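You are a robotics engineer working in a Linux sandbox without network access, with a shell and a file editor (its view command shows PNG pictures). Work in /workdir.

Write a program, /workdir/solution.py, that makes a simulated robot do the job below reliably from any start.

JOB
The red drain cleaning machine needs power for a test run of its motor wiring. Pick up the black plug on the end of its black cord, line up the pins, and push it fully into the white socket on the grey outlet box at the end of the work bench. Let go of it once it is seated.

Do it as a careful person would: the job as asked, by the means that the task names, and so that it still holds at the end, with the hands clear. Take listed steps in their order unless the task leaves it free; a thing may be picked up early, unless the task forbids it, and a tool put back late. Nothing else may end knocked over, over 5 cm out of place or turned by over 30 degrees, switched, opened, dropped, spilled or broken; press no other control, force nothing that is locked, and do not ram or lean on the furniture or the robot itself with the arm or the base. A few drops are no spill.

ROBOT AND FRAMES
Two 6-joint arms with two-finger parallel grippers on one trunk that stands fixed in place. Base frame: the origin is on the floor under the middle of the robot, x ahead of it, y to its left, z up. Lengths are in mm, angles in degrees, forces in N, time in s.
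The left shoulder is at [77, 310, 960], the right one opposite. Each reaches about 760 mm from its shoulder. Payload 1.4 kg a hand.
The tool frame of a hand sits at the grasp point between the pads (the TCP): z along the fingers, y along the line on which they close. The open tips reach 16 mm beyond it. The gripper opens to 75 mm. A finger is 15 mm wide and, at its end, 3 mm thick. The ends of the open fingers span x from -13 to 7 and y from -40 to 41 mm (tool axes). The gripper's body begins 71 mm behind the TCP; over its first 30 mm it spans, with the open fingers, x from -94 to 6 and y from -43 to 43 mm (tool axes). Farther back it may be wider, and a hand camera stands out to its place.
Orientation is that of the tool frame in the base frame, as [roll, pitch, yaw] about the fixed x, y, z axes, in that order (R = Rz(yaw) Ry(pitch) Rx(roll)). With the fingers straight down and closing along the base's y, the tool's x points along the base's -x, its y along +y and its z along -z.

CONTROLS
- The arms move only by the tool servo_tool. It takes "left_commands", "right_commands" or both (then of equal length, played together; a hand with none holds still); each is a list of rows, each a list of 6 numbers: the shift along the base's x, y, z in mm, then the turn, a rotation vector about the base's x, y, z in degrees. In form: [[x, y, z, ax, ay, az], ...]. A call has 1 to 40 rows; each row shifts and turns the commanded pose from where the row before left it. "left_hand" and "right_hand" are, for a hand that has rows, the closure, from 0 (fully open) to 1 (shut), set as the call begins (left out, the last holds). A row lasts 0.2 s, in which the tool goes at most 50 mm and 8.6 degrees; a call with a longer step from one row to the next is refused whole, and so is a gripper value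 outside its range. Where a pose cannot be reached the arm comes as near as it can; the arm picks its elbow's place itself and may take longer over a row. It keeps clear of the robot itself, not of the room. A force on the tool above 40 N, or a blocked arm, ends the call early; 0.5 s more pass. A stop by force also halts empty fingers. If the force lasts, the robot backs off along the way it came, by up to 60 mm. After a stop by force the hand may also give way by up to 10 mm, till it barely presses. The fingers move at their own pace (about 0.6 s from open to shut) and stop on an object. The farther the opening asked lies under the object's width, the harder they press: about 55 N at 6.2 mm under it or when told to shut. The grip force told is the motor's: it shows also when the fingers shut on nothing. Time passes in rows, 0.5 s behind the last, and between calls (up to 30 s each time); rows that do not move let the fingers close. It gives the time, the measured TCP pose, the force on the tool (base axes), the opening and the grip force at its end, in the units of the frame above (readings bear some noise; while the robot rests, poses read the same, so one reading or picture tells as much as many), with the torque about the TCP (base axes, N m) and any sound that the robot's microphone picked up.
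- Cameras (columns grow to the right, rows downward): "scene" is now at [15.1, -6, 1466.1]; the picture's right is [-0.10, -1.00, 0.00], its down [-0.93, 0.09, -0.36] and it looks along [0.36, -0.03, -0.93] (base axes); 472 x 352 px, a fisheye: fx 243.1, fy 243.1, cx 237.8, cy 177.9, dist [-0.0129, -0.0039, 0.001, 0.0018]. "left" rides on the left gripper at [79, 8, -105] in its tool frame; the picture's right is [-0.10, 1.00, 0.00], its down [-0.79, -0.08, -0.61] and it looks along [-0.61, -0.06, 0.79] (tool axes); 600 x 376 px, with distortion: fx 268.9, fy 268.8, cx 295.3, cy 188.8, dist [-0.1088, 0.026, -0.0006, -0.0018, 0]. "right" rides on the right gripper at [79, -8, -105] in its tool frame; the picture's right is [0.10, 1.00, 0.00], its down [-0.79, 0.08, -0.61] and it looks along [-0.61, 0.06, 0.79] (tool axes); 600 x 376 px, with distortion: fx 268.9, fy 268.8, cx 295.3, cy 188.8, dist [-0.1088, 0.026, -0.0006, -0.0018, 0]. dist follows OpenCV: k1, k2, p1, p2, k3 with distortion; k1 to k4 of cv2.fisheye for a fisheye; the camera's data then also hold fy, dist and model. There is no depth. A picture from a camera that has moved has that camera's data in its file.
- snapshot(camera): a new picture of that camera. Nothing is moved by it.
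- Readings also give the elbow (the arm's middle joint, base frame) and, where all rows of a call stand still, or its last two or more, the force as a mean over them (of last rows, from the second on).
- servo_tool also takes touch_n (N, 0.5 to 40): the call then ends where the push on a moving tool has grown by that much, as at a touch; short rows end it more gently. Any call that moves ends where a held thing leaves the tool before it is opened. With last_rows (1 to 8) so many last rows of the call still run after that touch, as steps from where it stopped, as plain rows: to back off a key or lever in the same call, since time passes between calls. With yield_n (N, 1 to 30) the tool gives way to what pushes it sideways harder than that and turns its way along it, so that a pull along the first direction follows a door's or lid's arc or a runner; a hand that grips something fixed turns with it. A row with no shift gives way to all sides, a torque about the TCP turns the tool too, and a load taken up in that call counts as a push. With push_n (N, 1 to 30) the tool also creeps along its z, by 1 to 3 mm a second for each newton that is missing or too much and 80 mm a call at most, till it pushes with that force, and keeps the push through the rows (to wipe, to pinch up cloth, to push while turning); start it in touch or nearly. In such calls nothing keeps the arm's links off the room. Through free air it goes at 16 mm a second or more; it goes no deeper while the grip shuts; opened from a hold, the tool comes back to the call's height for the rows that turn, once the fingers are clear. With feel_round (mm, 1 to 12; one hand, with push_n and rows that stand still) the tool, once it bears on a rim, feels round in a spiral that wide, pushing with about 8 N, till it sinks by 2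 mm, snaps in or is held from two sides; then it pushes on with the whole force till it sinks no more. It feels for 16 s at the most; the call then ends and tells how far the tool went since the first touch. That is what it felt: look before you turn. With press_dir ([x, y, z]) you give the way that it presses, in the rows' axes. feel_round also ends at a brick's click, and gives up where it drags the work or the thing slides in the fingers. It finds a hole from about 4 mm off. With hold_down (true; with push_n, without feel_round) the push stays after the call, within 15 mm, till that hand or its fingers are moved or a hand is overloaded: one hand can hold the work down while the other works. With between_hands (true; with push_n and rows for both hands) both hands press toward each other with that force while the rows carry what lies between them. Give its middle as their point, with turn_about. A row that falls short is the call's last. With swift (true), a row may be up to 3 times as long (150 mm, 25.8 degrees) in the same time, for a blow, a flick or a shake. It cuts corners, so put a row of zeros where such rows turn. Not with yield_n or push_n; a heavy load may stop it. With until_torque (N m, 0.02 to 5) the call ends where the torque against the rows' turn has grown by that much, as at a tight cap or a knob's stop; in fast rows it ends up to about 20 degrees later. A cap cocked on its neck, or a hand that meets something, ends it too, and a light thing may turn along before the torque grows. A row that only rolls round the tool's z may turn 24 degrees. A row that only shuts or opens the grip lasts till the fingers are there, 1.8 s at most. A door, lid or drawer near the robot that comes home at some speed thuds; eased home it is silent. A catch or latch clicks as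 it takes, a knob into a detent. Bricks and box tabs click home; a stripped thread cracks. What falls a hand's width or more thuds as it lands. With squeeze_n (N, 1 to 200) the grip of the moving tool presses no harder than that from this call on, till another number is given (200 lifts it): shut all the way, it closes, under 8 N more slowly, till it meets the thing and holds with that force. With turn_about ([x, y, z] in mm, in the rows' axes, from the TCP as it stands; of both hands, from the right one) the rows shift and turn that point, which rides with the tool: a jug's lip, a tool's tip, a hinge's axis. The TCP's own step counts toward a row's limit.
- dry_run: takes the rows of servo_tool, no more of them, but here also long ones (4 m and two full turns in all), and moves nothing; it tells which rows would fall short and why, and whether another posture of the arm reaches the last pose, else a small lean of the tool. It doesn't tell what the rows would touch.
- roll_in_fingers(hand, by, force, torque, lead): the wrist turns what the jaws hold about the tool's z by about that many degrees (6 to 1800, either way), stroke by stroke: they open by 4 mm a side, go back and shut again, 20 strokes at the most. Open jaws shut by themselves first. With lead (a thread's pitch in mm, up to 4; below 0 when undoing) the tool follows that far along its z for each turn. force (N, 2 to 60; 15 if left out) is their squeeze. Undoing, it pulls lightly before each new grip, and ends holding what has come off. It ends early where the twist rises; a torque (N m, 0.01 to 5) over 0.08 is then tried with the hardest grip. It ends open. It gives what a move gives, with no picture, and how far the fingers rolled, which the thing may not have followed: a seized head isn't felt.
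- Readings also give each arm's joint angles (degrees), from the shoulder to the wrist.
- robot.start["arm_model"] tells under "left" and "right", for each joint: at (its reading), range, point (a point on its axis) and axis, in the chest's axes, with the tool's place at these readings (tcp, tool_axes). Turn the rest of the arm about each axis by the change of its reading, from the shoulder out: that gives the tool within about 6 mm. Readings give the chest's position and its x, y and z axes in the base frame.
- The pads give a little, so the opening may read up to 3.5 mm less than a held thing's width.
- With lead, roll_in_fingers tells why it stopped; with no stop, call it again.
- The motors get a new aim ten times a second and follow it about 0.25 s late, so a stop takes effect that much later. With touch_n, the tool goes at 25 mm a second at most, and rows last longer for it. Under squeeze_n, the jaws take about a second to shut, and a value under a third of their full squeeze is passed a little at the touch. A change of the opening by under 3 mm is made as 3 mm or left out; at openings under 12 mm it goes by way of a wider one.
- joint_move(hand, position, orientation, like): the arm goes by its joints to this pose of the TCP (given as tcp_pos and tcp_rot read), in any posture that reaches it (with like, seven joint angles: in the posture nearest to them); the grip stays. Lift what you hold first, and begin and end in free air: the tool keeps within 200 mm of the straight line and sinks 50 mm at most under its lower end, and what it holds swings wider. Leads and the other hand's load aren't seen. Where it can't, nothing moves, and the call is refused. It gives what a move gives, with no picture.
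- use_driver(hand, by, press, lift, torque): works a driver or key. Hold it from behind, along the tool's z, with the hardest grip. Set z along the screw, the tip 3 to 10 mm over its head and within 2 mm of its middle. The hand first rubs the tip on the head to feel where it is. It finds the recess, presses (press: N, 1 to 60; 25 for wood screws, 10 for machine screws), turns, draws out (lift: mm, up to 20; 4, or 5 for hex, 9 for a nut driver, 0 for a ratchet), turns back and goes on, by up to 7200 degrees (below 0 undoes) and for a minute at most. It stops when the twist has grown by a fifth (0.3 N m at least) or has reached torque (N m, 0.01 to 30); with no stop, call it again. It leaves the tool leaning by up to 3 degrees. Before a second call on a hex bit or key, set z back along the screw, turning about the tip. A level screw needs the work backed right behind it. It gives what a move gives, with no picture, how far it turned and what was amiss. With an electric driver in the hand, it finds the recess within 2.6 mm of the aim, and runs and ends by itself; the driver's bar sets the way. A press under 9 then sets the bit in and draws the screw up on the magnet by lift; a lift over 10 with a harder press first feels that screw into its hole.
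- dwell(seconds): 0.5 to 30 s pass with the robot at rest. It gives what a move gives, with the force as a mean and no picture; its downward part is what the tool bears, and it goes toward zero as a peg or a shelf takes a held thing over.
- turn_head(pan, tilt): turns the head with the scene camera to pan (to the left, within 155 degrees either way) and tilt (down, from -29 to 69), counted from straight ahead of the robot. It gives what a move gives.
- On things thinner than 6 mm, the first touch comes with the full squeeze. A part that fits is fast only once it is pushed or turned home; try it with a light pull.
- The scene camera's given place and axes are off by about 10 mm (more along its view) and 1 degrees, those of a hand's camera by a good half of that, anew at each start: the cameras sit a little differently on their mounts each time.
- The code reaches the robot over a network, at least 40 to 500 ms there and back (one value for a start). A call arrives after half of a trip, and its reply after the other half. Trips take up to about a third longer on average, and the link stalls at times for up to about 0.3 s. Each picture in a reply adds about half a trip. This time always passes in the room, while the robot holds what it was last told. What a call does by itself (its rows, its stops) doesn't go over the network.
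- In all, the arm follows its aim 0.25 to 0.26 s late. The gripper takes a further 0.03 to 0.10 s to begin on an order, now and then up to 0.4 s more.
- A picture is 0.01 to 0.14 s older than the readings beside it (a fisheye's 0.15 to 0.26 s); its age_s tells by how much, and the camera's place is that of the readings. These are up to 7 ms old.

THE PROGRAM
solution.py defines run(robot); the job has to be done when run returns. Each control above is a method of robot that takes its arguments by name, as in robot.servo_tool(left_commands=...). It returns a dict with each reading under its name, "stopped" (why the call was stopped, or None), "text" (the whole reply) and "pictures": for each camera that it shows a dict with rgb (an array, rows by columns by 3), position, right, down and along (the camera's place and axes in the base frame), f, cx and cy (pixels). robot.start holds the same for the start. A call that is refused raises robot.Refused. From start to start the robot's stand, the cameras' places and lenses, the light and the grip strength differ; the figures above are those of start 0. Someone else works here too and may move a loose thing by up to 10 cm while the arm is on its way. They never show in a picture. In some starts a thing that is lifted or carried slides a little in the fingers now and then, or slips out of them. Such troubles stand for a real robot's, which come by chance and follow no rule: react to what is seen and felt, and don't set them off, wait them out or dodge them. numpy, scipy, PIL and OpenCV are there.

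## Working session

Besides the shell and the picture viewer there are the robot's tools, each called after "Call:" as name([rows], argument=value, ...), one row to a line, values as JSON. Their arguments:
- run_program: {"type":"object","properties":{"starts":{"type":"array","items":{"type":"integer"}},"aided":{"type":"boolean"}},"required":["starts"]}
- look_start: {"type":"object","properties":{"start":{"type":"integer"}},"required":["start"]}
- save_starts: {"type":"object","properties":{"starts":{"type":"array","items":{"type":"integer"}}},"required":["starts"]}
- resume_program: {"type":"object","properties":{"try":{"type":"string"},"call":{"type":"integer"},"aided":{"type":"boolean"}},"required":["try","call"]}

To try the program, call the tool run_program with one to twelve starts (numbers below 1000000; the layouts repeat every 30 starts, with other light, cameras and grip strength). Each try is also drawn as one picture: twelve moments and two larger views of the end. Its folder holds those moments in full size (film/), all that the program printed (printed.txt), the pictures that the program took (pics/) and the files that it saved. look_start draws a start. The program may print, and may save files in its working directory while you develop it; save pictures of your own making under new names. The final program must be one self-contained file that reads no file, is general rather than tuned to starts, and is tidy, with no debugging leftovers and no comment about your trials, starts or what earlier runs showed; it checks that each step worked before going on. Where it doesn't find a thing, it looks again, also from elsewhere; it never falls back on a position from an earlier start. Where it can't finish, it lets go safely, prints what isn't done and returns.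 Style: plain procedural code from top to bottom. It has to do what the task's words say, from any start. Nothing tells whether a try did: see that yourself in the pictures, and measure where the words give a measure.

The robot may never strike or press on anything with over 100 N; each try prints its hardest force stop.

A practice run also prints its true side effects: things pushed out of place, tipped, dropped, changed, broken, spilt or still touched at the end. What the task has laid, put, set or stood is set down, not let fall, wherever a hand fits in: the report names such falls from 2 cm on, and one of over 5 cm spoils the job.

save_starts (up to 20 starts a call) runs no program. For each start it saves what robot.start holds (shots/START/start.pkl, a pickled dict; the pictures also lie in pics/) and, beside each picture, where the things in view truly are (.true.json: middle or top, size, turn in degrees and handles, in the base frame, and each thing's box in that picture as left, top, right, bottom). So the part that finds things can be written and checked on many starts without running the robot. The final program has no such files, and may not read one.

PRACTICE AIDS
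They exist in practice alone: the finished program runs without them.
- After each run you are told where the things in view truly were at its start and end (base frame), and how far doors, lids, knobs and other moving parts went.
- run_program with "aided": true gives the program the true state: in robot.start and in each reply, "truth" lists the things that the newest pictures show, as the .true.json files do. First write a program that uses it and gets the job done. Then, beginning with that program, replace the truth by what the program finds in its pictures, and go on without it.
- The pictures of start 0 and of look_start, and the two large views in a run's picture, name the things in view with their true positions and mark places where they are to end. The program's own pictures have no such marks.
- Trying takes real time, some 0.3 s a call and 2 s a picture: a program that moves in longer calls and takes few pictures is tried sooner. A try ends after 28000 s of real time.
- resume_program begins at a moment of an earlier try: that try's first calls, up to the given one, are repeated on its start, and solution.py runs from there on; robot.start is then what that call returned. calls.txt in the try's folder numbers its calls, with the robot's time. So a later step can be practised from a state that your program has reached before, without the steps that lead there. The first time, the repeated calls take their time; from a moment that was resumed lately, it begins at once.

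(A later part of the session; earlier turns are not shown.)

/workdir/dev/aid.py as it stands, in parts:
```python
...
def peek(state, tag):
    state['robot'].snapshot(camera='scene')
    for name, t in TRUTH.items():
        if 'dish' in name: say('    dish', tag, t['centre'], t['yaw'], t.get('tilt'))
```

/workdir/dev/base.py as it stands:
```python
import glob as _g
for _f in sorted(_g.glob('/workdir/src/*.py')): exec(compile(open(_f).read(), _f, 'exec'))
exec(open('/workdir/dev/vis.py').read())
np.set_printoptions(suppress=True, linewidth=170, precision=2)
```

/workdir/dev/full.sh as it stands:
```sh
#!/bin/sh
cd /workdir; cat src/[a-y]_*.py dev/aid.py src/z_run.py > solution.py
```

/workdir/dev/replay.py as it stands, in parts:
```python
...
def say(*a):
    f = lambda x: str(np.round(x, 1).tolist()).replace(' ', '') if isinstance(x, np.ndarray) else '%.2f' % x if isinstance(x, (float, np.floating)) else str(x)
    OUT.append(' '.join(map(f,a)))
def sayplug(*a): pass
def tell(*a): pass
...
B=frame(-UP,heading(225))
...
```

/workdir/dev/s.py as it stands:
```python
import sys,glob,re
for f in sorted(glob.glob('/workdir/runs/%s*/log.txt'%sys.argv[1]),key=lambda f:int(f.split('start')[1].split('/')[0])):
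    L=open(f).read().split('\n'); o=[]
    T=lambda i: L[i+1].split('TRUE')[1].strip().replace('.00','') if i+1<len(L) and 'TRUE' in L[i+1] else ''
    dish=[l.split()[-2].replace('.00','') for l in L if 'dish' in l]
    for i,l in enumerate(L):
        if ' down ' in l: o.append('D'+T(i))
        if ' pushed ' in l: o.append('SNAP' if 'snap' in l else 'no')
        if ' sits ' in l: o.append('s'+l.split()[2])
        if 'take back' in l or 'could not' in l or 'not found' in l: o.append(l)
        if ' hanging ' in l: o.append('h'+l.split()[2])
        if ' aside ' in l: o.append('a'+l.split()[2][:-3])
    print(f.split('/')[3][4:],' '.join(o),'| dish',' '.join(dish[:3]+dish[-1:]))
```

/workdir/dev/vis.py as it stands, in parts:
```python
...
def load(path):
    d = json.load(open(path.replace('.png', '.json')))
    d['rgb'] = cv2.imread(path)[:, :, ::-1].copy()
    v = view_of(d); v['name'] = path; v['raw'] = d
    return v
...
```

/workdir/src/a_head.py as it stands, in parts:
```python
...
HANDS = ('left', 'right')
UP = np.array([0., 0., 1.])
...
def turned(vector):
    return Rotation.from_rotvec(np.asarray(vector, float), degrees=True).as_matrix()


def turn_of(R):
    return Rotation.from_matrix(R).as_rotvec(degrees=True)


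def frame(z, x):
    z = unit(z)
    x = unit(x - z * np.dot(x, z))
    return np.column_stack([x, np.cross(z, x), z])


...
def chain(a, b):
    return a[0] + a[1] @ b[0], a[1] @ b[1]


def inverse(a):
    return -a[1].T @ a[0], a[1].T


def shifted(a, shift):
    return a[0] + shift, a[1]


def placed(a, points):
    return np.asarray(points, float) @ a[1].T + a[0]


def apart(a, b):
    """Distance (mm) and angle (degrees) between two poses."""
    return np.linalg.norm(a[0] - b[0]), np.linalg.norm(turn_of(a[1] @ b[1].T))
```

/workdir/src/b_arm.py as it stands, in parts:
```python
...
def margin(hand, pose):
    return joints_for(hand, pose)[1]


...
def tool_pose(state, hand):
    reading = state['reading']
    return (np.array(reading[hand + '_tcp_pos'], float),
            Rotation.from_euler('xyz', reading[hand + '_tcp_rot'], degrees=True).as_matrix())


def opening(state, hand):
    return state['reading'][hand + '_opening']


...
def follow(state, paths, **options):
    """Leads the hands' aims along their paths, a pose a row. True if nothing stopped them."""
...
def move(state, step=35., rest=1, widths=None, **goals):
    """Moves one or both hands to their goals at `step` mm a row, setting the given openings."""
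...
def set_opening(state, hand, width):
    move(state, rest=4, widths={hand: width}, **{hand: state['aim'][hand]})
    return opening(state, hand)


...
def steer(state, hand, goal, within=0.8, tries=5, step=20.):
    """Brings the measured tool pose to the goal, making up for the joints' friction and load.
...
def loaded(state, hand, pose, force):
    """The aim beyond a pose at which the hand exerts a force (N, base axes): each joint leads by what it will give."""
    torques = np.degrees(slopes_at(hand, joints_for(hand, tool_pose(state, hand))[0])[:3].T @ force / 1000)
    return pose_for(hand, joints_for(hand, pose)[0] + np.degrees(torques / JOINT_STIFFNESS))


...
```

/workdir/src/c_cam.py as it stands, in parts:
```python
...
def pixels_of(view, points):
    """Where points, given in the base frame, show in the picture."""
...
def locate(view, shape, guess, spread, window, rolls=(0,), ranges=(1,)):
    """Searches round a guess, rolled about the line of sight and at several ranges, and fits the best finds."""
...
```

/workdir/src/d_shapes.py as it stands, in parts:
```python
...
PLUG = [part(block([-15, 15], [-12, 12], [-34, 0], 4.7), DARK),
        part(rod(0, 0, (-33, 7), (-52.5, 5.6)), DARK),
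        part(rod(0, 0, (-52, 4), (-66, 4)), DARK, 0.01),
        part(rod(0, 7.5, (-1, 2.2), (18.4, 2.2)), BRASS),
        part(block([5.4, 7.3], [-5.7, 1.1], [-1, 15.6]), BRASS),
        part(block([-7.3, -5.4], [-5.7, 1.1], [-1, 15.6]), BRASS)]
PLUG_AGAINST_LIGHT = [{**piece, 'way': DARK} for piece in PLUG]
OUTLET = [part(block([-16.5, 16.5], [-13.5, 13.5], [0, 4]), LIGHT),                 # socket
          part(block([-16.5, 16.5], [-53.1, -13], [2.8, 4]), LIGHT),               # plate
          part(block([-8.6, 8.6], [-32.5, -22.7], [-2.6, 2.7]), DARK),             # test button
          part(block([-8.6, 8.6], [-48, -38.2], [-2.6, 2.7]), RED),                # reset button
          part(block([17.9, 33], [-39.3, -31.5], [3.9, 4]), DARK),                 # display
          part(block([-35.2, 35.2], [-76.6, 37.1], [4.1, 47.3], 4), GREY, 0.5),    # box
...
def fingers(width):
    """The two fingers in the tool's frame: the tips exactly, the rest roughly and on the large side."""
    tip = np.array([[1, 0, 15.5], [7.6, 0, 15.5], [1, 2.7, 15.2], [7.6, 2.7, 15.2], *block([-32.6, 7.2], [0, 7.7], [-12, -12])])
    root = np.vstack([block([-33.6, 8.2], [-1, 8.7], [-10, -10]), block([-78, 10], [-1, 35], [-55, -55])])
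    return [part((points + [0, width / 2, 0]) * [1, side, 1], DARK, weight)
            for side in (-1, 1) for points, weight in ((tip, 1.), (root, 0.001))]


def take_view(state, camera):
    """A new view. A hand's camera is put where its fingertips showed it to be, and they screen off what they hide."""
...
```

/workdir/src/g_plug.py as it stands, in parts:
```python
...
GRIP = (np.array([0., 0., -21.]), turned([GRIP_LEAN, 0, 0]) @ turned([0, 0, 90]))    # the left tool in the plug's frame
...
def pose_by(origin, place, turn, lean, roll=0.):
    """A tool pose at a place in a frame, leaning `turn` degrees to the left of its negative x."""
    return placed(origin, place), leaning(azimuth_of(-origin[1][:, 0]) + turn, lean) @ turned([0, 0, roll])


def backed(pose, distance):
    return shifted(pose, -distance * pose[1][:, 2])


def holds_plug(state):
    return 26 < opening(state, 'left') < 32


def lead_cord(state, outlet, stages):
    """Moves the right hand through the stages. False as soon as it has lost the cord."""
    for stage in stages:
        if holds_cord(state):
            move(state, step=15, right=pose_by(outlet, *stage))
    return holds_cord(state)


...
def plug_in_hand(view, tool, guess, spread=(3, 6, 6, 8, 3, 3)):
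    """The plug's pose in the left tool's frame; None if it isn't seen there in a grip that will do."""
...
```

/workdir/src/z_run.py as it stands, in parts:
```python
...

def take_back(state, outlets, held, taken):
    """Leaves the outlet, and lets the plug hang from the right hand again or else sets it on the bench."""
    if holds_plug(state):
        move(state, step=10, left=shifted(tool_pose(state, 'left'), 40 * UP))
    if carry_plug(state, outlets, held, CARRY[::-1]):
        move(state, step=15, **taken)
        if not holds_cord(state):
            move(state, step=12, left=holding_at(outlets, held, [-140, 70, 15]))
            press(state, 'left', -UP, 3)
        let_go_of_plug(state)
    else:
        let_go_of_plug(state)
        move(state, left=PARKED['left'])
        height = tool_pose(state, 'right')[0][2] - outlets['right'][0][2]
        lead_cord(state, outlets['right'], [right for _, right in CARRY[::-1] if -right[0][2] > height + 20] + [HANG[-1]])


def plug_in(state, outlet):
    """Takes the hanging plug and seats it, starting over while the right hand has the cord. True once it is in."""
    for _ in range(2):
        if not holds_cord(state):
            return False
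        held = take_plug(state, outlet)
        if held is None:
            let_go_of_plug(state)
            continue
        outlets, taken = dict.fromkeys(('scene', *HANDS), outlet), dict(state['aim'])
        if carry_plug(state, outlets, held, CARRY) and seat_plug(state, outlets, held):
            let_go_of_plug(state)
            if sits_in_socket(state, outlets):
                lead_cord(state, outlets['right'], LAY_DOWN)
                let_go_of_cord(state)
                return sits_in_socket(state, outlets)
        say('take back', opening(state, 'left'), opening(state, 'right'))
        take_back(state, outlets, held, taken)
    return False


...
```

View /workdir/pics/a.png

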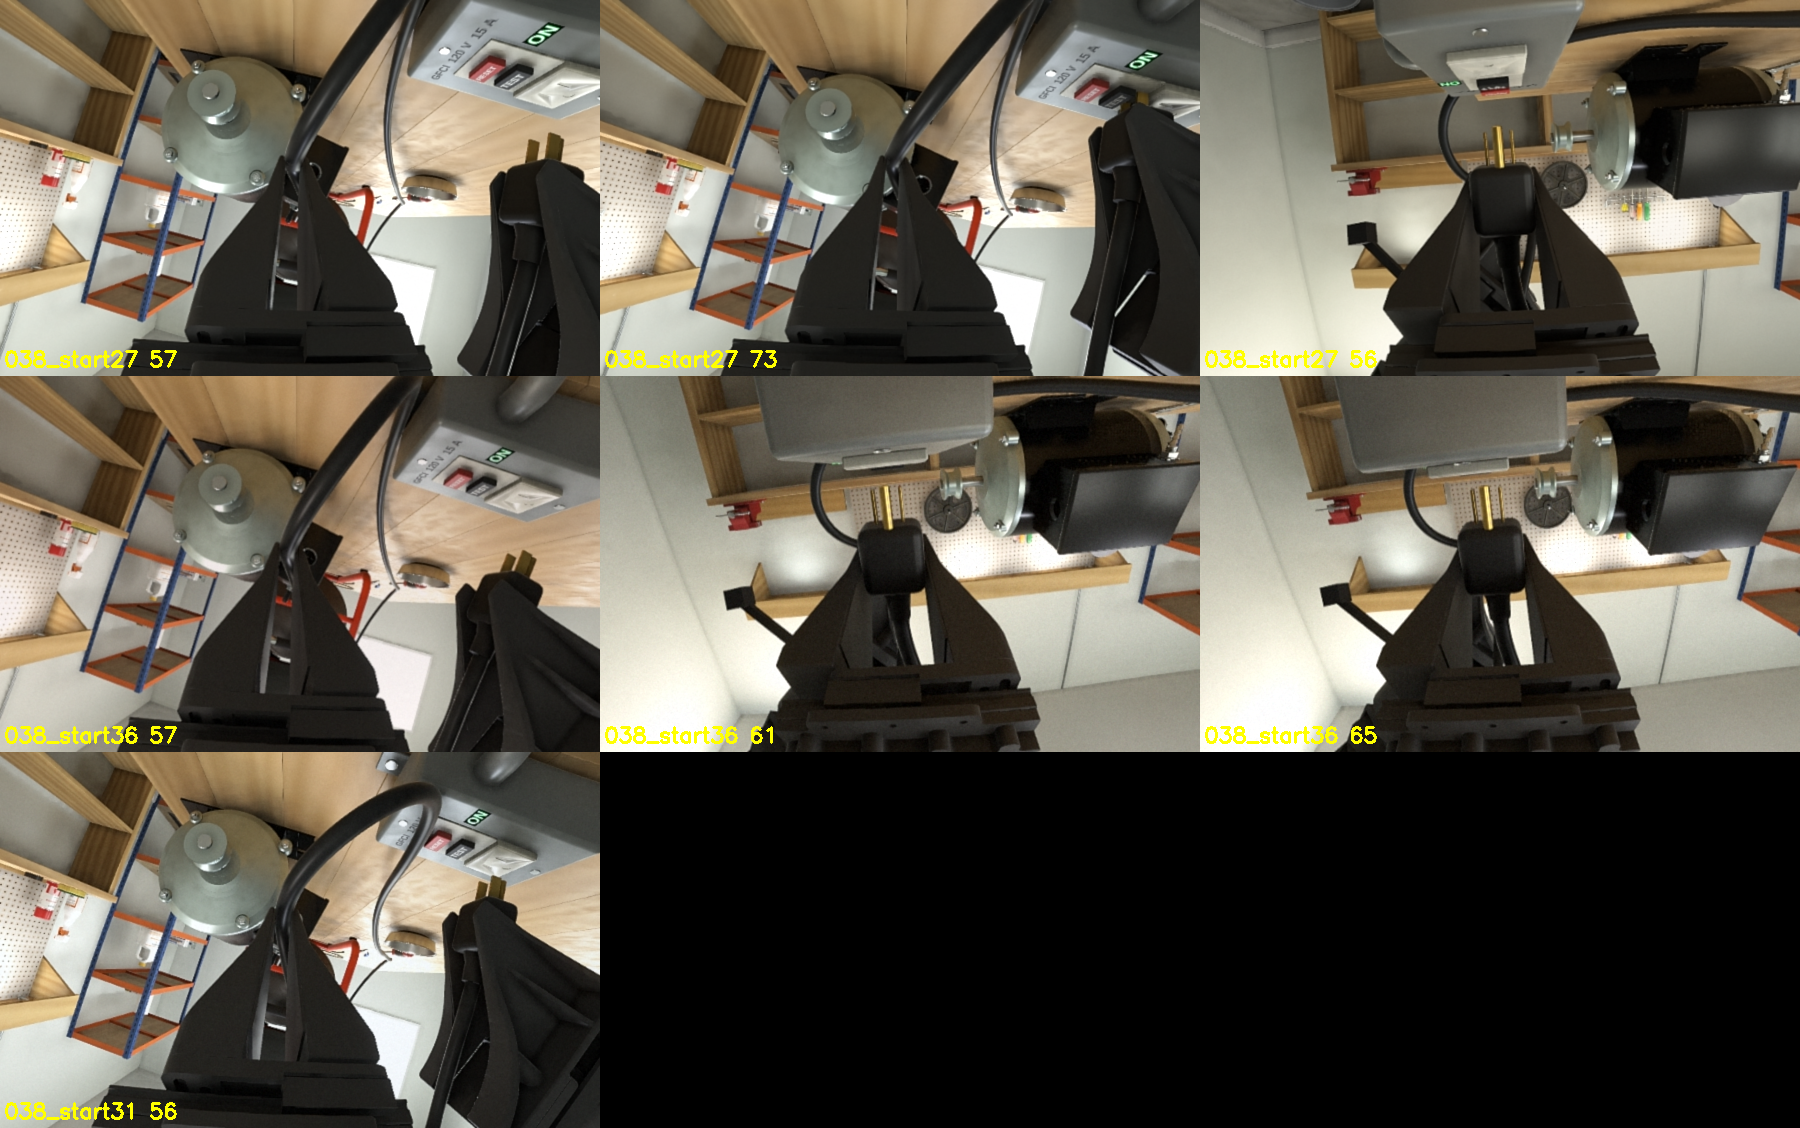

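```bash
cd /workdir; cat > dev/m31.py <<'E'
exec(open('/workdir/dev/replay.py').read())
import re
R=[]
for f in sorted(glob.glob('runs/03[478]*/log.txt')):
    L=open(f).read().split('\n')
    b=[l for l in L if 'bench plug' in l]; 
    k=[i for i,l in enumerate(L) if '  side' in l]
    if not k: continue
    sh=np.array(eval(re.findall(r'\[.*?\]',b[-1])[0])); a=float([l for l in L if ' aside ' in l][-1].split()[2])
    o=np.array(eval(re.findall(r'\[.*?\]',L[k[0]-1])[0]))
    lb=[l for l in L if '  box' in l][0]; lo=np.array(eval(re.findall(r'\[.*?\]',lb)[0]))
    s=[float(re.findall(r'0\.\d\d',L[i-1])[0]) for i in k]
    print(f.split('/')[1],np.round(B.T@sh),a,o,np.round(o-B.T@sh),'left',lo,min(s),max(s)); R.append(np.append(o,o-B.T@sh))
R=np.array(R); print(R.mean(0),R.std(0))
E
python3 dev/m31.py
```

```text
034_start0 [-7. -5. -8.] -5.0 [  3.2 -20.1  -8.8] [ 10. -15.  -1.] left [ 12.5 -22.9 -12.7] 0.6 0.62
034_start1 [20. 14. -2.] -6.0 [11.9 14.3  6.1] [-8.  0.  8.] left [ 27.2   3.7 -20. ] 0.67 0.72
034_start14 [-11.  -0.  -4.] -4.0 [-16.7  -6.8 -16.7] [ -6.  -7. -13.] left [ -3.1 -11.7  -4.8] 0.67 0.72
034_start15 [14. -5. -2.] -6.0 [ 9.9 -6.2  3.2] [-4. -1.  6.] left [ 21.  -10.7 -19.6] 0.56 0.66
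034_start16 [ 20. -17.   2.] -9.0 [ 16.4 -15.3  -0.8] [-3.  1. -2.] left [ 17.5 -17.5  -0.5] 0.59 0.67
034_start17 [  4.  34. -12.] -9.0 [  0.6  16.5 -11.9] [ -4. -18.  -0.] left [ 8.7 18.  -4.2] 0.68 0.73
034_start2 [10. 38.  4.] -7.0 [ 3.2 35.9 -2.9] [-7. -2. -7.] left [ 11.9  28.1 -11.5] 0.69 0.7
034_start7 [38. 14.  7.] -10.0 [22.4 18.5 -3.1] [-15.   4. -10.] left [16.   9.7 13.1] 0.64 0.71
037_start18 [26. 12.  6.] -8.0 [18.4 10.2  6.9] [-8. -2.  1.] left [ 26.3   0.9 -10.7] 0.7 0.77
037_start19 [10. 25.  2.] -3.0 [ 6.8 17.6 -9.5] [ -3.  -8. -12.] left [11.  14.4  0. ] 0.61 0.64
037_start20 [0. 0. 0.] 24.0 [-3.6 12.7 -2.7] [-4. 13. -3.] left [  8.    8.1 -10.7] 0.69 0.75
037_start21 [8. 4. 0.] -8.0 [ 6.9 -3.9  8.8] [-1. -7.  9.] left [ 8.2 -2.2  5. ] 0.69 0.72
037_start22 [ 22. -21.   1.] -10.0 [ 21.  -17.2   8.1] [-1.  4.  7.] left [ 22.3 -20.7  -9.8] 0.59 0.66
037_start23 [ 9. 17. -7.] -6.0 [ 4.3  8.  -3.5] [-5. -9.  4.] left [ 21.6   3.8 -16.1] 0.6 0.64
037_start24 [  8. -13.   6.] -9.0 [ 4.  -9.2  2.5] [-4.  3. -4.] left [  4.8 -11.6   0.9] 0.71 0.75
037_start26 [ 11. -19.  12.] -6.0 [  0.8 -11.4   9.5] [-10.   7.  -3.] left [  6.3 -20.2 -11.9] 0.7 0.79
037_start27 [23. 20.  2.] -8.0 [26.1 18.4  5.5] [ 3. -2.  4.] left [ 28.1  13.7 -17.7] 0.41 0.76
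037_start29 [-15.  22. -16.] -5.0 [-6.  -0.5 -5.2] [  9. -22.  11.] left [ 1.9  1.5 -9.8] 0.56 0.6
038_start15 [10. -5. -2.] -4.0 [ 6.8 -4.   4.7] [-4.  1.  7.] left [ 20.9 -10.2 -19.2] 0.68 0.72
038_start25 [-3. 44. -9.] -6.0 [-4.9 29.  -1. ] [ -2. -15.   8.] left [-0.1 23.4 -3.2] 0.72 0.78
038_start26 [ 11. -19.  12.] -4.0 [  2.4 -13.8   7.9] [-9.  5. -4.] left [  5.7 -21.2 -11.9] 0.59 0.68
038_start27 [23. 21.  1.] -7.0 [19.6 24.7 11. ] [-3.  4. 10.] left [ 27.   10.  -19.4] 0.49 0.72
038_start28 [  8. -10.   3.] -2.0 [ -3.9 -17.3  -4.4] [-12.  -7.  -8.] left [  6.2 -24.7  -6.2] 0.7 0.72
038_start30 [-2. -2. -9.] -4.0 [ 1.  -9.8 -8.1] [ 3. -8.  1.] left [  8.9 -13.3  -9.4] 0.71 0.78
038_start31 [ 5. -7. -3.] -4.0 [  2.4 -12.4   3.8] [-2. -5.  7.] left [ 18.  -17.5 -21.2] 0.64 0.71
038_start32 [ 3. 10.  4.] -3.0 [-2.8  4.9 -4.4] [-6. -5. -9.] left [  4.2   1.2 -10.6] 0.67 0.71
038_start33 [ 1. -5.  3.] -5.0 [ 0.4 -4.3  3.5] [-1.  0.  1.] left [-0.6 -6.2  4.5] 0.64 0.66
038_start34 [-8. -7. -4.] -6.0 [ -3.6 -14.9   5.2] [ 5. -8.  9.] left [ -2.5 -17.3  -0.8] 0.65 0.68
038_start35 [-23.  22. -14.] -4.0 [ 0.4 -6.8 -5.3] [ 23. -29.   9.] left [-7.3 -7.8  2.4] 0.62 0.69
038_start36 [16. 13.  4.] -8.0 [15.4 16.8  1.2] [-1.  4. -2.] left [ 8.6 13.8 -2.4] 0.66 0.72
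[ 5.43  1.79 -0.01 -2.26 -4.08  0.8 ] [ 9.67 15.32  6.86  7.2   8.95  6.91]
```

```bash
cd /workdir; cp src/h_socket.py dev/old/h_socket_038.py; cp src/z_run.py dev/old/z_run_038.py; cat > src/h_socket.py <<'E'
# ---------------------------------------------------------------- plugging in
# Each arm is a little off from its readings, so `site` keeps the outlet's pose as each camera sees it,
# and under 'held' the plug's pose in the left tool's frame. A wrist's turn is read far worse than
# its shifts, so shifts go along the outlet's axes as the head saw them.

# Where the right hand looks at the socket from the side: place, turn, lean and roll.
SIDE_VIEWS = (([35, -110, -70], -10, 45, -15), ([45, -100, -80], -14, 45, -15), ([35, -105, -60], -4, 47, -20))
# The way to the outlet: the plug's place and turn, and the right hand, which leads the cord behind the box.
CARRY = ((([-155, 90, -180], [0, 30, 0]), ([-105, -50, -245], 5, 92)),
         (([-100, 50, -175], [0, 15, 0]), ([-30, -100, -240], 0, 88)),
         (([0, 60, -120], [0, 0, 0]), ([10, -140, -160], 10, 75)),
         (([0, 60, -65], [-8, 0, 0]), SIDE_VIEWS[0]))
LAY_DOWN = (([20, -120, -60], 0, 45, -15), ([0, -122, 25], 5, 45, -10))         # the right hand, with the cord
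PUSH = (2, 4, 7, 10, 13, 16, 19, 21, 21, 21, 18, 15, 12, 9, 6, 3, 0, 0)         # N, row by row
AIMS = ((1, 0), (1, 0), (2.8, 0), (1, 2), (1, -2), (-1, 0))     # mm beside the socket, against the cord's pull
PIN_LENGTH = 18.


def outlet_for_right(site):
    return site['right'][0], site['scene'][1]


def holding_at(site, place, turn=(0, 0, 0)):
    """The left tool's pose that brings the plug's face to a place by the outlet."""
    origin, axes = site['left']
    return chain((origin + site['scene'][1] @ place, axes @ turned(turn)), inverse(site['held']))


def held_plug(state, site):
    return chain(tool_pose(state, 'left'), site['held'])


def plug_by_outlet(state, site):
    face, axes = held_plug(state, site)
    return (face - site['left'][0]) @ site['scene'][1], site['left'][1].T @ axes


def note_plug(state, site, plug):
    """Takes it as known that the held plug now has this pose by the outlet."""
    face, axes = held_plug(state, site)
    site['left'] = (face - site['scene'][1] @ plug[0], axes @ plug[1].T)


def carry_plug(state, site, stages):
    """Moves both hands through the stages. False as soon as the left hand has lost the plug or is stopped."""
    for left, right in stages:
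        goals = {'left': holding_at(site, *left), 'right': pose_by(outlet_for_right(site), *right)}
        if not any(holds_plug(state) and move(state, step=15, **goals) for _ in range(2)):
            return False
    peek(state, 'carried')  # dev
    return holds_plug(state)


def find_outlet(view, guess, window, spread):
    """The outlet's pose near a guess, or None. A poor find is tried again from where it lies."""
    seen = guess
    for ranges in ((0.94, 1, 1.06), (0.8, 0.87, 0.94, 1, 1.06, 1.13, 1.2), (0.94, 1, 1.06)):
        seen, share = locate(view, OUTLET, (seen[0], guess[1]), spread, window, (-4, 0, 4), ranges)
        say('  box', share, placed(inverse(guess), seen[0]), turn_of(guess[1].T @ seen[1]))
        if share > 0.53:
            return seen
    return None


def outlet_from_front(state, site, view, window, spread):
    """Finds the outlet in a view of the left camera and notes where it lies. Its pose in that view, or None."""
    plug = held_plug(state, site)
    seen = find_outlet(view, chain(plug, inverse(plug_by_outlet(state, site))), window, spread)
    if seen:
        note_plug(state, site, chain(inverse(seen), plug))
    return seen


def look_from_front(state, site, freedom):
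    """Corrects by the left camera where plug and outlet lie. True if both were seen.

    This camera is poor at leans toward itself: `freedom` (0 to 1) is how much say it has in those.
    """
    view, tool, lean = take_view(state, 'left'), tool_pose(state, 'left'), 0.1 + 2 * freedom
    held = plug_in_hand(view, tool, site['held'], [3, lean, 6, lean, 3, lean / 2]) or plug_in_hand(view, tool, site['held'])
    if held is None:
        return False
    site['held'] = held
    view['screens'] += [(piece, chain(tool, held)) for piece in PLUG[:2]]
    return outlet_from_front(state, site, view, int(10 + 40 * freedom), [6, 10, 6, lean, 2, lean]) is not None


def look_from_side(state, site, freedom):
    """Corrects by the right camera how the plug leans and how far the socket is from the left hand. True if seen."""
    plug = plug_by_outlet(state, site)
    view = take_view(state, 'right')
    own = view['screens']
    view['screens'] = own + [(piece, chain(site['right'], plug)) for piece in PLUG[:2]]
    outlet = find_outlet(view, site['right'], 50, [15, 15, 15, 4, 4, 4])
    if outlet is None:
        return False
    site['right'], guess = outlet, chain(outlet, plug)
    view['screens'] = own + [(finger, chain(guess, inverse(site['held']))) for finger in fingers(opening(state, 'left'))]
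    shape = PLUG_AGAINST_LIGHT if plug[0][2] < -PIN_LENGTH else PLUG[:3]
    seen, share = locate(view, shape, guess, [0.3, 8, 2, 0.1 + 3 * freedom, 0.2, 0.2], 24 + int(16 * freedom))
    say('  side', share, plug[0], turn_of(plug[1]), '->', chain(inverse(outlet), seen)[0], turn_of(outlet[1].T @ seen[1]))
    sayplug('')
    if share < 0.5:
        return False
    lean = guess[1].T @ seen[1]
    site['held'] = chain(site['held'], (GRIP[0] - lean @ GRIP[0], lean))
    note_plug(state, site, chain(inverse(outlet), seen))
    return True


def lined_up(state, site, aim, within):
    plug = plug_by_outlet(state, site)
    return np.linalg.norm(plug[0][:2] - aim) < within and np.linalg.norm(turn_of(plug[1])[:2]) < 2 * within


def line_up(state, site, aim):
    """Lowers the pins into their holes in steps. False if it wasn't seen to be in line at each."""
    for height, freedom, within in ((50, 1, 8), (36, 0.4, 2.5), (7, 0, 1.5)):
        for _ in range(4):
            if not holds_plug(state):
                return False
            steer(state, 'left', holding_at(site, [*aim, -height]), 0.5 + height / 50, 3, step=9)
            if ((freedom == 0 or look_from_front(state, site, freedom))
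                    and look_from_side(state, site, freedom) and lined_up(state, site, aim, within)):
                break
        else:
            return False
    return True


def push_home(state, site, aim):
    """Sets the plug on the socket, pushes straight down and pulls lightly. True if it snapped in and stays."""
    state['heard'] = ''
    steer(state, 'left', holding_at(site, [*aim, -1]), within=0.6, tries=2, step=5)
    tell(state, 'down')
    if not lined_up(state, site, aim, 3):
        return False
    follow(state, {'left': [loaded(state, 'left', state['aim']['left'], -force * UP) for force in PUSH]})
    tell(state, 'pushed')
    if 'snap' not in state['heard']:
        return False
    rest, height = state['aim']['left'], tool_pose(state, 'left')[0][2]
    move(state, step=10, rest=2, left=loaded(state, 'left', rest, 3.5 * UP))
    tell(state, 'pulled')
    fast = holds_plug(state) and tool_pose(state, 'left')[0][2] < height + 8
    return fast and move(state, step=10, left=rest)


def seat_plug(state, site):
    """Lines the plug up and pushes it home, with other aims and side views if it won't go. True if it is fast."""
    if outlet_from_front(state, site, take_view(state, 'left'), 70, [15, 15, 15, 4, 4, 4]):
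        site['right'] = shifted(site['scene'], (site['left'][0] - site['scene'][0]) * [1, 1, 0])
    for aim, side_view in zip(AIMS, 2 * SIDE_VIEWS):
        if not holds_plug(state):
            return False
        move(state, step=10, left=holding_at(site, [0, 0, -50]), right=pose_by(outlet_for_right(site), *side_view))
        if line_up(state, site, aim) and push_home(state, site, aim):
            return True
    return False


def let_go_of_plug(state):
    """Opens the left hand and draws it straight back."""
    set_opening(state, 'left', 60)
    move(state, step=12, left=shifted(backed(state['aim']['left'], 60), 20 * UP))


def sits_in_socket(state, site):
    """Looks with the open left hand, from several places if need be, whether the plug stands flush on the socket."""
    for distance, height in ((60, 25), (70, 50), (100, 35)):
        move(state, step=12, left=backed(holding_at(site, [0, 0, -height]), distance))
        view = take_view(state, 'left')
        own, seated = view['screens'], chain(held_plug(state, site), inverse(plug_by_outlet(state, site)))
        view['screens'] = own + [(piece, seated) for piece in PLUG[:2]]
        seated = outlet_from_front(state, site, view, 30, [6, 3, 6, 1, 2, 1])
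        if seated:
            view['screens'] = own
            plug, share = locate(view, PLUG[:3], seated, [4, 0.5, 4, 0.5, 4, 0.5], 12)
            say('sits', share, placed(inverse(seated), plug[0]), apart(plug, seated)[1])
            if share > 0.4 and np.less(apart(plug, seated), [2.5, 4]).all():
                return True
    return False


E
python3 - <<'E'
def sub(f,a,b):
    s=open(f).read(); assert a in s,(f,a); open(f,'w').write(s.replace(a,b))
f='src/z_run.py'
sub(f,"def take_back(state, outlets, held, taken)","def take_back(state, site, taken)")
sub(f,"carry_plug(state, outlets, held, CARRY[::-1])","carry_plug(state, site, CARRY[::-1])")
sub(f,"holding_at(outlets, held, [","holding_at(site, [")
sub(f,"outlets['right'][0][2]","site['right'][0][2]")
sub(f,"lead_cord(state, outlets['right'],","lead_cord(state, outlet_for_right(site),")
sub(f,"outlets, taken = dict.fromkeys(('scene', *HANDS), outlet), dict(state['aim'])","site, taken = {'scene': outlet, 'left': outlet, 'right': outlet, 'held': held}, dict(state['aim'])")
sub(f,"carry_plug(state, outlets, held, CARRY) and seat_plug(state, outlets, held)","carry_plug(state, site, CARRY) and seat_plug(state, site)")
sub(f,"sits_in_socket(state, outlets)","sits_in_socket(state, site)")
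sub(f,"take_back(state, outlets, held, taken)","take_back(state, site, taken)")
E
grep -n outlets src/*; dev/full.sh; cat > dev/m21.py <<'E'
exec(open('/workdir/dev/replay.py').read())
for xy in ((585,-129),(479,-94),(514,-129),(549,-94)):
    O=[(np.array([xy[0]+dx,xy[1]+dy,807.]),B) for dx in(-15,0,15) for dy in(-15,0,15)]
    print(xy,[round(min(margin('right',pose_by(o,*r)) for o in O)) for r in SIDE_VIEWS+LAY_DOWN])
v=load('runs/038_start31/pics/000_right.png')
for r in SIDE_VIEWS:
    o=(np.array([500,-100,807.]),B); t=pose_by(o,*r)
    t0=(np.array([308.2,-130.5,998.9]),np.eye(3))
    R=np.column_stack([[0.10,1,0],[-0.79,0.08,-0.61],[-0.61,0.06,0.79]]); cam=chain(t,(np.array([79,-8,-105.]),Rotation.from_matrix(R).as_matrix())); v['camera']=cam
    print(placed(inverse(o),cam[0]).round(),pixels_of(v,placed(o,[[0,0,0],[0,0,-80],[0,-45,0],[0,37,4]])).round().tolist())
E
python3 dev/m21.py
```

```text
(585, -129) [26, 33, 30, 12, 6]
(479, -94) [62, 59, 59, 61, 58]
(514, -129) [60, 67, 60, 47, 41]
(549, -94) [42, 49, 47, 29, 23]
[ 165. -116.  -92.] [[465.0, 140.0], [448.0, 252.0], [408.0, 121.0], [509.0, 149.0]]
[ 175.  -97. -102.] [[455.0, 126.0], [439.0, 235.0], [397.0, 109.0], [501.0, 134.0]]
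[ 163. -131.  -79.] [[439.0, 162.0], [412.0, 267.0], [389.0, 139.0], [475.0, 175.0]]
```

Call:
run_program(starts=[27,36,37,38,39,40,41,42,43,44], aided=true)

```text
start 27: the program ran to its end; ended at 133 s after 79 calls; force stops 0; side effects: none; picture: runs/039_start27/film.png
truly, at the start (base frame, mm): machine plug middle [605.0, 118.0, 772.0], turned 135.0 degrees; bench outlet middle [549.0, -94.0, 806.0], turned -135.0 degrees; outlet test button middle [569.0, -114.0, 808.0], slid to -0.0 (shut 0.0, open 2.0); outlet reset button middle [581.0, -125.0, 808.0], slid to -0.0 (shut 0.0, open 2.0)
truly, at the end (base frame, mm): machine plug middle [549.0, -94.0, 834.0], turned -134.0 degrees; bench outlet middle [549.0, -94.0, 806.0], turned -135.0 degrees; outlet reset button middle [581.0, -125.0, 808.0], slid to -0.0 (shut 0.0, open 2.0); outlet test button middle [569.0, -114.0, 808.0], slid to -0.0 (shut 0.0, open 2.0)
truly, parts that move: outlet test button slides from 0 (shut) to 2 (open) mm: -0 at the start, -0 to -0 on the way, -0 at the end; outlet reset button slides from 0 (shut) to 2 (open) mm: -0 at the start, -0 to -0 on the way, -0 at the end; new motor pulley turns from 0 (shut) to 360 (open) degrees: 0 at the start, 0 to 0 on the way, 0 at the end; new motor hose barb turns from 0 (shut) to 3 (open) degrees: -0 at the start, -0 to -0 on the way, -0 at the end; new motor reset button slides from 0 (shut) to 3 (open) mm: -0 at the start, -0 to -0 on the way, -0 at the end; new motor direction switch turns from -24 (shut) to 24 (open) degrees: -0 at the start, -0 to -0 on the way, -0 at the end; new motor cord locknut turns from 0 (shut) to 3 (open) degrees: 0 at the start, 0 to 0 on the way, 0 at the end
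The plug is seated in the socket.

start 36: the program ran to its end; ended at 130 s after 90 calls; force stops 0; side effects: none; picture: runs/039_start36/film.png
truly, at the start (base frame, mm): machine plug middle [570.0, 82.0, 772.0], turned 135.0 degrees; bench outlet middle [514.0, -129.0, 806.0], turned -135.0 degrees; outlet test button middle [534.0, -149.0, 808.0], slid to -0.0 (shut 0.0, open 2.0); outlet reset button middle [545.0, -160.0, 808.0], slid to -0.0 (shut 0.0, open 2.0)
truly, at the end (base frame, mm): machine plug middle [514.0, -129.0, 834.0], turned -133.0 degrees; bench outlet middle [514.0, -129.0, 806.0], turned -135.0 degrees; outlet reset button middle [545.0, -160.0, 808.0], slid to -0.0 (shut 0.0, open 2.0); outlet test button middle [534.0, -149.0, 808.0], slid to -0.0 (shut 0.0, open 2.0)
truly, parts that move: outlet test button slides from 0 (shut) to 2 (open) mm: -0 at the start, -0 to -0 on the way, -0 at the end; outlet reset button slides from 0 (shut) to 2 (open) mm: -0 at the start, -0 to -0 on the way, -0 at the end; new motor direction switch turns from -24 (shut) to 24 (open) degrees: -0 at the start, -0 to -0 on the way, -0 at the end; new motor pulley turns from 0 (shut) to 360 (open) degrees: 0 at the start, 0 to 0 on the way, 0 at the end; new motor hose barb turns from 0 (shut) to 3 (open) degrees: -0 at the start, -0 to -0 on the way, -0 at the end; new motor reset button slides from 0 (shut) to 3 (open) mm: -0 at the start, -0 to -0 on the way, -0 at the end; new motor cord locknut turns from 0 (shut) to 3 (open) degrees: 0 at the start, 0 to 0 on the way, 0 at the end
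The plug is seated in the socket.

start 37: the program ran to its end; ended at 113 s after 79 calls; force stops 0; side effects: none; picture: runs/039_start37/film.png
truly, at the start (base frame, mm): machine plug middle [605.0, 117.0, 772.0], turned 135.0 degrees; bench outlet middle [549.0, -94.0, 806.0], turned -135.0 degrees; outlet test button middle [569.0, -114.0, 808.0], slid to -0.0 (shut 0.0, open 2.0); outlet reset button middle [581.0, -125.0, 808.0], slid to -0.0 (shut 0.0, open 2.0)
truly, at the end (base frame, mm): machine plug middle [549.0, -94.0, 834.0], turned -133.0 degrees; bench outlet middle [549.0, -94.0, 806.0], turned -135.0 degrees; outlet reset button middle [581.0, -125.0, 808.0], slid to -0.0 (shut 0.0, open 2.0); outlet test button middle [569.0, -114.0, 808.0], slid to -0.0 (shut 0.0, open 2.0)
truly, parts that move: outlet test button slides from 0 (shut) to 2 (open) mm: -0 at the start, -0 to -0 on the way, -0 at the end; outlet reset button slides from 0 (shut) to 2 (open) mm: -0 at the start, -0 to -0 on the way, -0 at the end; new motor pulley turns from 0 (shut) to 360 (open) degrees: 0 at the start, 0 to 0 on the way, 0 at the end; new motor direction switch turns from -24 (shut) to 24 (open) degrees: -0 at the start, -0 to -0 on the way, -0 at the end; new motor reset button slides from 0 (shut) to 3 (open) mm: -0 at the start, -0 to -0 on the way, -0 at the end; new motor cord locknut turns from 0 (shut) to 3 (open) degrees: 0 at the start, 0 to 0 on the way, 0 at the end; new motor hose barb turns from 0 (shut) to 3 (open) degrees: -0 at the start, -0 to -0 on the way, -0 at the end
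The plug is seated in the socket.

start 38: the program ran to its end; ended at 116 s after 86 calls; force stops 0; side effects: none; picture: runs/039_start38/film.png
truly, at the start (base frame, mm): machine plug middle [641.0, 82.0, 772.0], turned 135.0 degrees; bench outlet middle [585.0, -129.0, 806.0], turned -135.0 degrees; outlet test button middle [605.0, -149.0, 808.0], slid to -0.0 (shut 0.0, open 2.0); outlet reset button middle [616.0, -161.0, 808.0], slid to -0.0 (shut 0.0, open 2.0)
truly, at the end (base frame, mm): machine plug middle [585.0, -129.0, 834.0], turned -134.0 degrees; bench outlet middle [585.0, -129.0, 806.0], turned -135.0 degrees
truly, parts that move: outlet test button slides from 0 (shut) to 2 (open) mm: -0 at the start, -0 to -0 on the way, -0 at the end; outlet reset button slides from 0 (shut) to 2 (open) mm: -0 at the start, -0 to -0 on the way, -0 at the end; new motor pulley turns from 0 (shut) to 360 (open) degrees: 0 at the start, 0 to 0 on the way, 0 at the end; new motor hose barb turns from 0 (shut) to 3 (open) degrees: -0 at the start, -0 to -0 on the way, -0 at the end; new motor reset button slides from 0 (shut) to 3 (open) mm: -0 at the start, -0 to -0 on the way, -0 at the end; new motor direction switch turns from -24 (shut) to 24 (open) degrees: -0 at the start, -0 to -0 on the way, -0 at the end; new motor cord locknut turns from 0 (shut) to 3 (open) degrees: 0 at the start, 0 to 0 on the way, 0 at the end
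The plug is seated in the socket.

start 39: the program ran to its end; ended at 121 s after 79 calls; force stops 0; side effects: none; picture: runs/039_start39/film.png
truly, at the start (base frame, mm): machine plug middle [535.0, 118.0, 772.0], turned 135.0 degrees; bench outlet middle [479.0, -94.0, 806.0], turned -135.0 degrees; outlet test button middle [499.0, -114.0, 808.0], slid to -0.0 (shut 0.0, open 2.0); outlet reset button middle [510.0, -125.0, 808.0], slid to -0.0 (shut 0.0, open 2.0); new motor pulley middle [679.0, -190.0, 835.0], turned to 0.0 degrees (shut 0.0, open 360.0); new motor box cover middle [695.0, -17.0, 862.0], turned -135.0 degrees
truly, at the end (base frame, mm): machine plug middle [479.0, -94.0, 834.0], turned -135.0 degrees; bench outlet middle [479.0, -94.0, 806.0], turned -135.0 degrees; outlet reset button middle [510.0, -125.0, 808.0], slid to -0.0 (shut 0.0, open 2.0); outlet test button middle [499.0, -114.0, 808.0], slid to -0.0 (shut 0.0, open 2.0); steel parts dish middle [685.0, 311.0, 777.0], turned -136.0 degrees
truly, parts that move: outlet test button slides from 0 (shut) to 2 (open) mm: -0 at the start, -0 to -0 on the way, -0 at the end; outlet reset button slides from 0 (shut) to 2 (open) mm: -0 at the start, -0 to -0 on the way, -0 at the end; new motor pulley turns from 0 (shut) to 360 (open) degrees: 0 at the start, 0 to 0 on the way, 0 at the end; new motor hose barb turns from 0 (shut) to 3 (open) degrees: -0 at the start, -0 to -0 on the way, -0 at the end; new motor reset button slides from 0 (shut) to 3 (open) mm: -0 at the start, -0 to -0 on the way, -0 at the end; new motor direction switch turns from -24 (shut) to 24 (open) degrees: -0 at the start, -0 to -0 on the way, -0 at the end; new motor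 cord locknut turns from 0 (shut) to 3 (open) degrees: 0 at the start, 0 to 0 on the way, 0 at the end
The plug is seated in the socket.

start 40: the program ran to its end; ended at 116 s after 75 calls; force stops 0; side effects: none; picture: runs/039_start40/film.png
truly, at the start (base frame, mm): machine plug middle [570.0, 82.0, 772.0], turned 135.0 degrees; bench outlet middle [514.0, -129.0, 806.0], turned -135.0 degrees; outlet test button middle [534.0, -149.0, 808.0], slid to -0.0 (shut 0.0, open 2.0); outlet reset button middle [545.0, -161.0, 808.0], slid to -0.0 (shut 0.0, open 2.0)
truly, at the end (base frame, mm): machine plug middle [514.0, -129.0, 834.0], turned -132.0 degrees; bench outlet middle [514.0, -129.0, 806.0], turned -135.0 degrees; outlet reset button middle [545.0, -161.0, 808.0], slid to -0.0 (shut 0.0, open 2.0); outlet test button middle [534.0, -149.0, 808.0], slid to -0.0 (shut 0.0, open 2.0)
truly, parts that move: outlet test button slides from 0 (shut) to 2 (open) mm: -0 at the start, -0 to -0 on the way, -0 at the end; outlet reset button slides from 0 (shut) to 2 (open) mm: -0 at the start, -0 to -0 on the way, -0 at the end; new motor pulley turns from 0 (shut) to 360 (open) degrees: 0 at the start, 0 to 0 on the way, 0 at the end; new motor hose barb turns from 0 (shut) to 3 (open) degrees: -0 at the start, -0 to -0 on the way, -0 at the end; new motor reset button slides from 0 (shut) to 3 (open) mm: -0 at the start, -0 to -0 on the way, -0 at the end; new motor direction switch turns from -24 (shut) to 24 (open) degrees: -0 at the start, -0 to -0 on the way, -0 at the end; new motor cord locknut turns from 0 (shut) to 3 (open) degrees: 0 at the start, 0 to 0 on the way, 0 at the end
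The plug is seated in the socket.

start 41: the program ran to its end; ended at 114 s after 81 calls; force stops 0; side effects: none; picture: runs/039_start41/film.png
truly, at the start (base frame, mm): machine plug middle [605.0, 118.0, 772.0], turned 135.0 degrees; bench outlet middle [549.0, -94.0, 806.0], turned -135.0 degrees; outlet test button middle [569.0, -114.0, 808.0], slid to -0.0 (shut 0.0, open 2.0); outlet reset button middle [581.0, -125.0, 808.0], slid to -0.0 (shut 0.0, open 2.0)
truly, at the end (base frame, mm): machine plug middle [549.0, -94.0, 834.0], turned -132.0 degrees; bench outlet middle [549.0, -94.0, 806.0], turned -135.0 degrees
truly, parts that move: outlet test button slides from 0 (shut) to 2 (open) mm: -0 at the start, -0 to -0 on the way, -0 at the end; outlet reset button slides from 0 (shut) to 2 (open) mm: -0 at the start, -0 to -0 on the way, -0 at the end; new motor pulley turns from 0 (shut) to 360 (open) degrees: 0 at the start, 0 to 0 on the way, 0 at the end; new motor hose barb turns from 0 (shut) to 3 (open) degrees: -0 at the start, -0 to -0 on the way, -0 at the end; new motor direction switch turns from -24 (shut) to 24 (open) degrees: -0 at the start, -0 to -0 on the way, -0 at the end; new motor cord locknut turns from 0 (shut) to 3 (open) degrees: 0 at the start, 0 to 0 on the way, 0 at the end
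The plug is seated in the socket.

start 42: the program ran to its end; ended at 124 s after 80 calls; force stops 0; side effects: none; picture: runs/039_start42/film.png
truly, at the start (base frame, mm): machine plug middle [641.0, 82.0, 772.0], turned 135.0 degrees; bench outlet middle [585.0, -129.0, 806.0], turned -135.0 degrees; outlet test button middle [605.0, -149.0, 808.0], slid to -0.0 (shut 0.0, open 2.0); outlet reset button middle [616.0, -160.0, 808.0], slid to -0.0 (shut 0.0, open 2.0)
truly, at the end (base frame, mm): machine plug middle [585.0, -129.0, 834.0], turned -134.0 degrees; bench outlet middle [585.0, -129.0, 806.0], turned -135.0 degrees; outlet test button middle [605.0, -149.0, 808.0], slid to -0.0 (shut 0.0, open 2.0)
truly, parts that move: outlet test button slides from 0 (shut) to 2 (open) mm: -0 at the start, -0 to -0 on the way, -0 at the end; outlet reset button slides from 0 (shut) to 2 (open) mm: -0 at the start, -0 to -0 on the way, -0 at the end; new motor pulley turns from 0 (shut) to 360 (open) degrees: 0 at the start, 0 to 0 on the way, 0 at the end; new motor hose barb turns from 0 (shut) to 3 (open) degrees: -0 at the start, -0 to -0 on the way, -0 at the end; new motor reset button slides from 0 (shut) to 3 (open) mm: -0 at the start, -0 to -0 on the way, -0 at the end; new motor cord locknut turns from 0 (shut) to 3 (open) degrees: 0 at the start, 0 to 0 on the way, 0 at the end; new motor direction switch turns from -24 (shut) to 24 (open) degrees: -0 at the start, -0 to -0 on the way, -0 at the end
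The plug is seated in the socket.

start 43: the program ran to its end; ended at 105 s after 72 calls; force stops 0; side effects: none; picture: runs/039_start43/film.png
truly, at the start (base frame, mm): machine plug middle [535.0, 117.0, 772.0], turned 135.0 degrees; bench outlet middle [479.0, -94.0, 806.0], turned -135.0 degrees; outlet test button middle [499.0, -114.0, 808.0], slid to -0.0 (shut 0.0, open 2.0); outlet reset button middle [510.0, -125.0, 808.0], slid to -0.0 (shut 0.0, open 2.0)
truly, at the end (base frame, mm): machine plug middle [479.0, -94.0, 834.0], turned -133.0 degrees; bench outlet middle [479.0, -94.0, 806.0], turned -135.0 degrees; outlet reset button middle [510.0, -125.0, 808.0], slid to -0.0 (shut 0.0, open 2.0); outlet test button middle [499.0, -114.0, 808.0], slid to -0.0 (shut 0.0, open 2.0); steel parts dish middle [686.0, 311.0, 777.0], turned -135.0 degrees
truly, parts that move: outlet test button slides from 0 (shut) to 2 (open) mm: -0 at the start, -0 to -0 on the way, -0 at the end; outlet reset button slides from 0 (shut) to 2 (open) mm: -0 at the start, -0 to -0 on the way, -0 at the end; new motor pulley turns from 0 (shut) to 360 (open) degrees: 0 at the start, 0 to 0 on the way, 0 at the end; new motor hose barb turns from 0 (shut) to 3 (open) degrees: -0 at the start, -0 to -0 on the way, -0 at the end; new motor direction switch turns from -24 (shut) to 24 (open) degrees: -0 at the start, -0 to -0 on the way, -0 at the end; new motor reset button slides from 0 (shut) to 3 (open) mm: -0 at the start, -0 to -0 on the way, -0 at the end; new motor cord locknut turns from 0 (shut) to 3 (open) degrees: 0 at the start, 0 to 0 on the way, 0 at the end
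The plug is seated in the socket.

start 44: the program ran to its end; ended at 114 s after 80 calls; force stops 0; side effects: none; picture: runs/039_start44/film.png
truly, at the start (base frame, mm): machine plug middle [570.0, 82.0, 772.0], turned 135.0 degrees; bench outlet middle [514.0, -129.0, 806.0], turned -135.0 degrees; outlet test button middle [534.0, -149.0, 808.0], slid to -0.0 (shut 0.0, open 2.0); outlet reset button middle [545.0, -160.0, 808.0], slid to -0.0 (shut 0.0, open 2.0)
truly, at the end (base frame, mm): machine plug middle [514.0, -129.0, 834.0], turned -132.0 degrees; bench outlet middle [514.0, -129.0, 806.0], turned -135.0 degrees; outlet test button middle [534.0, -149.0, 808.0], slid to -0.0 (shut 0.0, open 2.0)
truly, parts that move: outlet test button slides from 0 (shut) to 2 (open) mm: -0 at the start, -0 to -0 on the way, -0 at the end; outlet reset button slides from 0 (shut) to 2 (open) mm: -0 at the start, -0 to -0 on the way, -0 at the end; new motor pulley turns from 0 (shut) to 360 (open) degrees: 0 at the start, 0 to 0 on the way, 0 at the end; new motor hose barb turns from 0 (shut) to 3 (open) degrees: -0 at the start, -0 to -0 on the way, -0 at the end; new motor direction switch turns from -24 (shut) to 24 (open) degrees: -0 at the start, -0 to -0 on the way, -0 at the end; new motor reset button slides from 0 (shut) to 3 (open) mm: -0 at the start, -0 to -0 on the way, -0 at the end; new motor cord locknut turns from 0 (shut) to 3 (open) degrees: 0 at the start, 0 to 0 on the way, 0 at the end
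The plug is seated in the socket.
```

```bash
cd /workdir; python3 dev/s.py 039
```

```text
start27 a-7 h0.88 h0.84 D[-0.7,-0.7,-2.0] -134 1 SNAP s0.83 s0.74 | dish -135 -135 -135
start36 a-8 h0.84 h0.83 D[0.7,-0.7,-3.0] -133 2 SNAP s0.64 s0.64 s0.70 s0.81 | dish -137 -137 -137
start37 a-8 h0.83 D[-0.7,-0.7,-2.0] -133 2 SNAP s0.81 s0.94 | dish -135 -135 -135
start38 a-9 h0.81 h0.83 D[0.7,-0.7,-2.0] -134 1 SNAP s0.77 s0.75 | dish -135 -135 -135
start39 a-5 h0.86 D[0.0,0.0,-2.0] -135 1 SNAP s0.59 s0.63 | dish -136 -136 -136
start40 a-7 h0.83 D[0.7,-0.7,-2.0] -132 2 SNAP s0.91 s0.87 | dish -135 -135 -135
start41 a-12 h0.75 D[-0.7,-0.7,-2.0] -133 0 SNAP s0.70 s0.64 | dish -134 -134 -134
start42 a-3 h0.87 h0.92 h0.92 D[0.0,0.0,-2.0] -134 0 SNAP s0.84 s0.82 | dish -139 -139 -139
start43 a-3 h0.75 D[0.0,0.0,-2.0] -133 1 SNAP s0.82 s0.68 | dish -135 -135 -135
start44 a-3 h0.78 D[0.0,0.0,-2.0] -133 1 SNAP s0.68 s0.63 | dish -135 -135 -135
```

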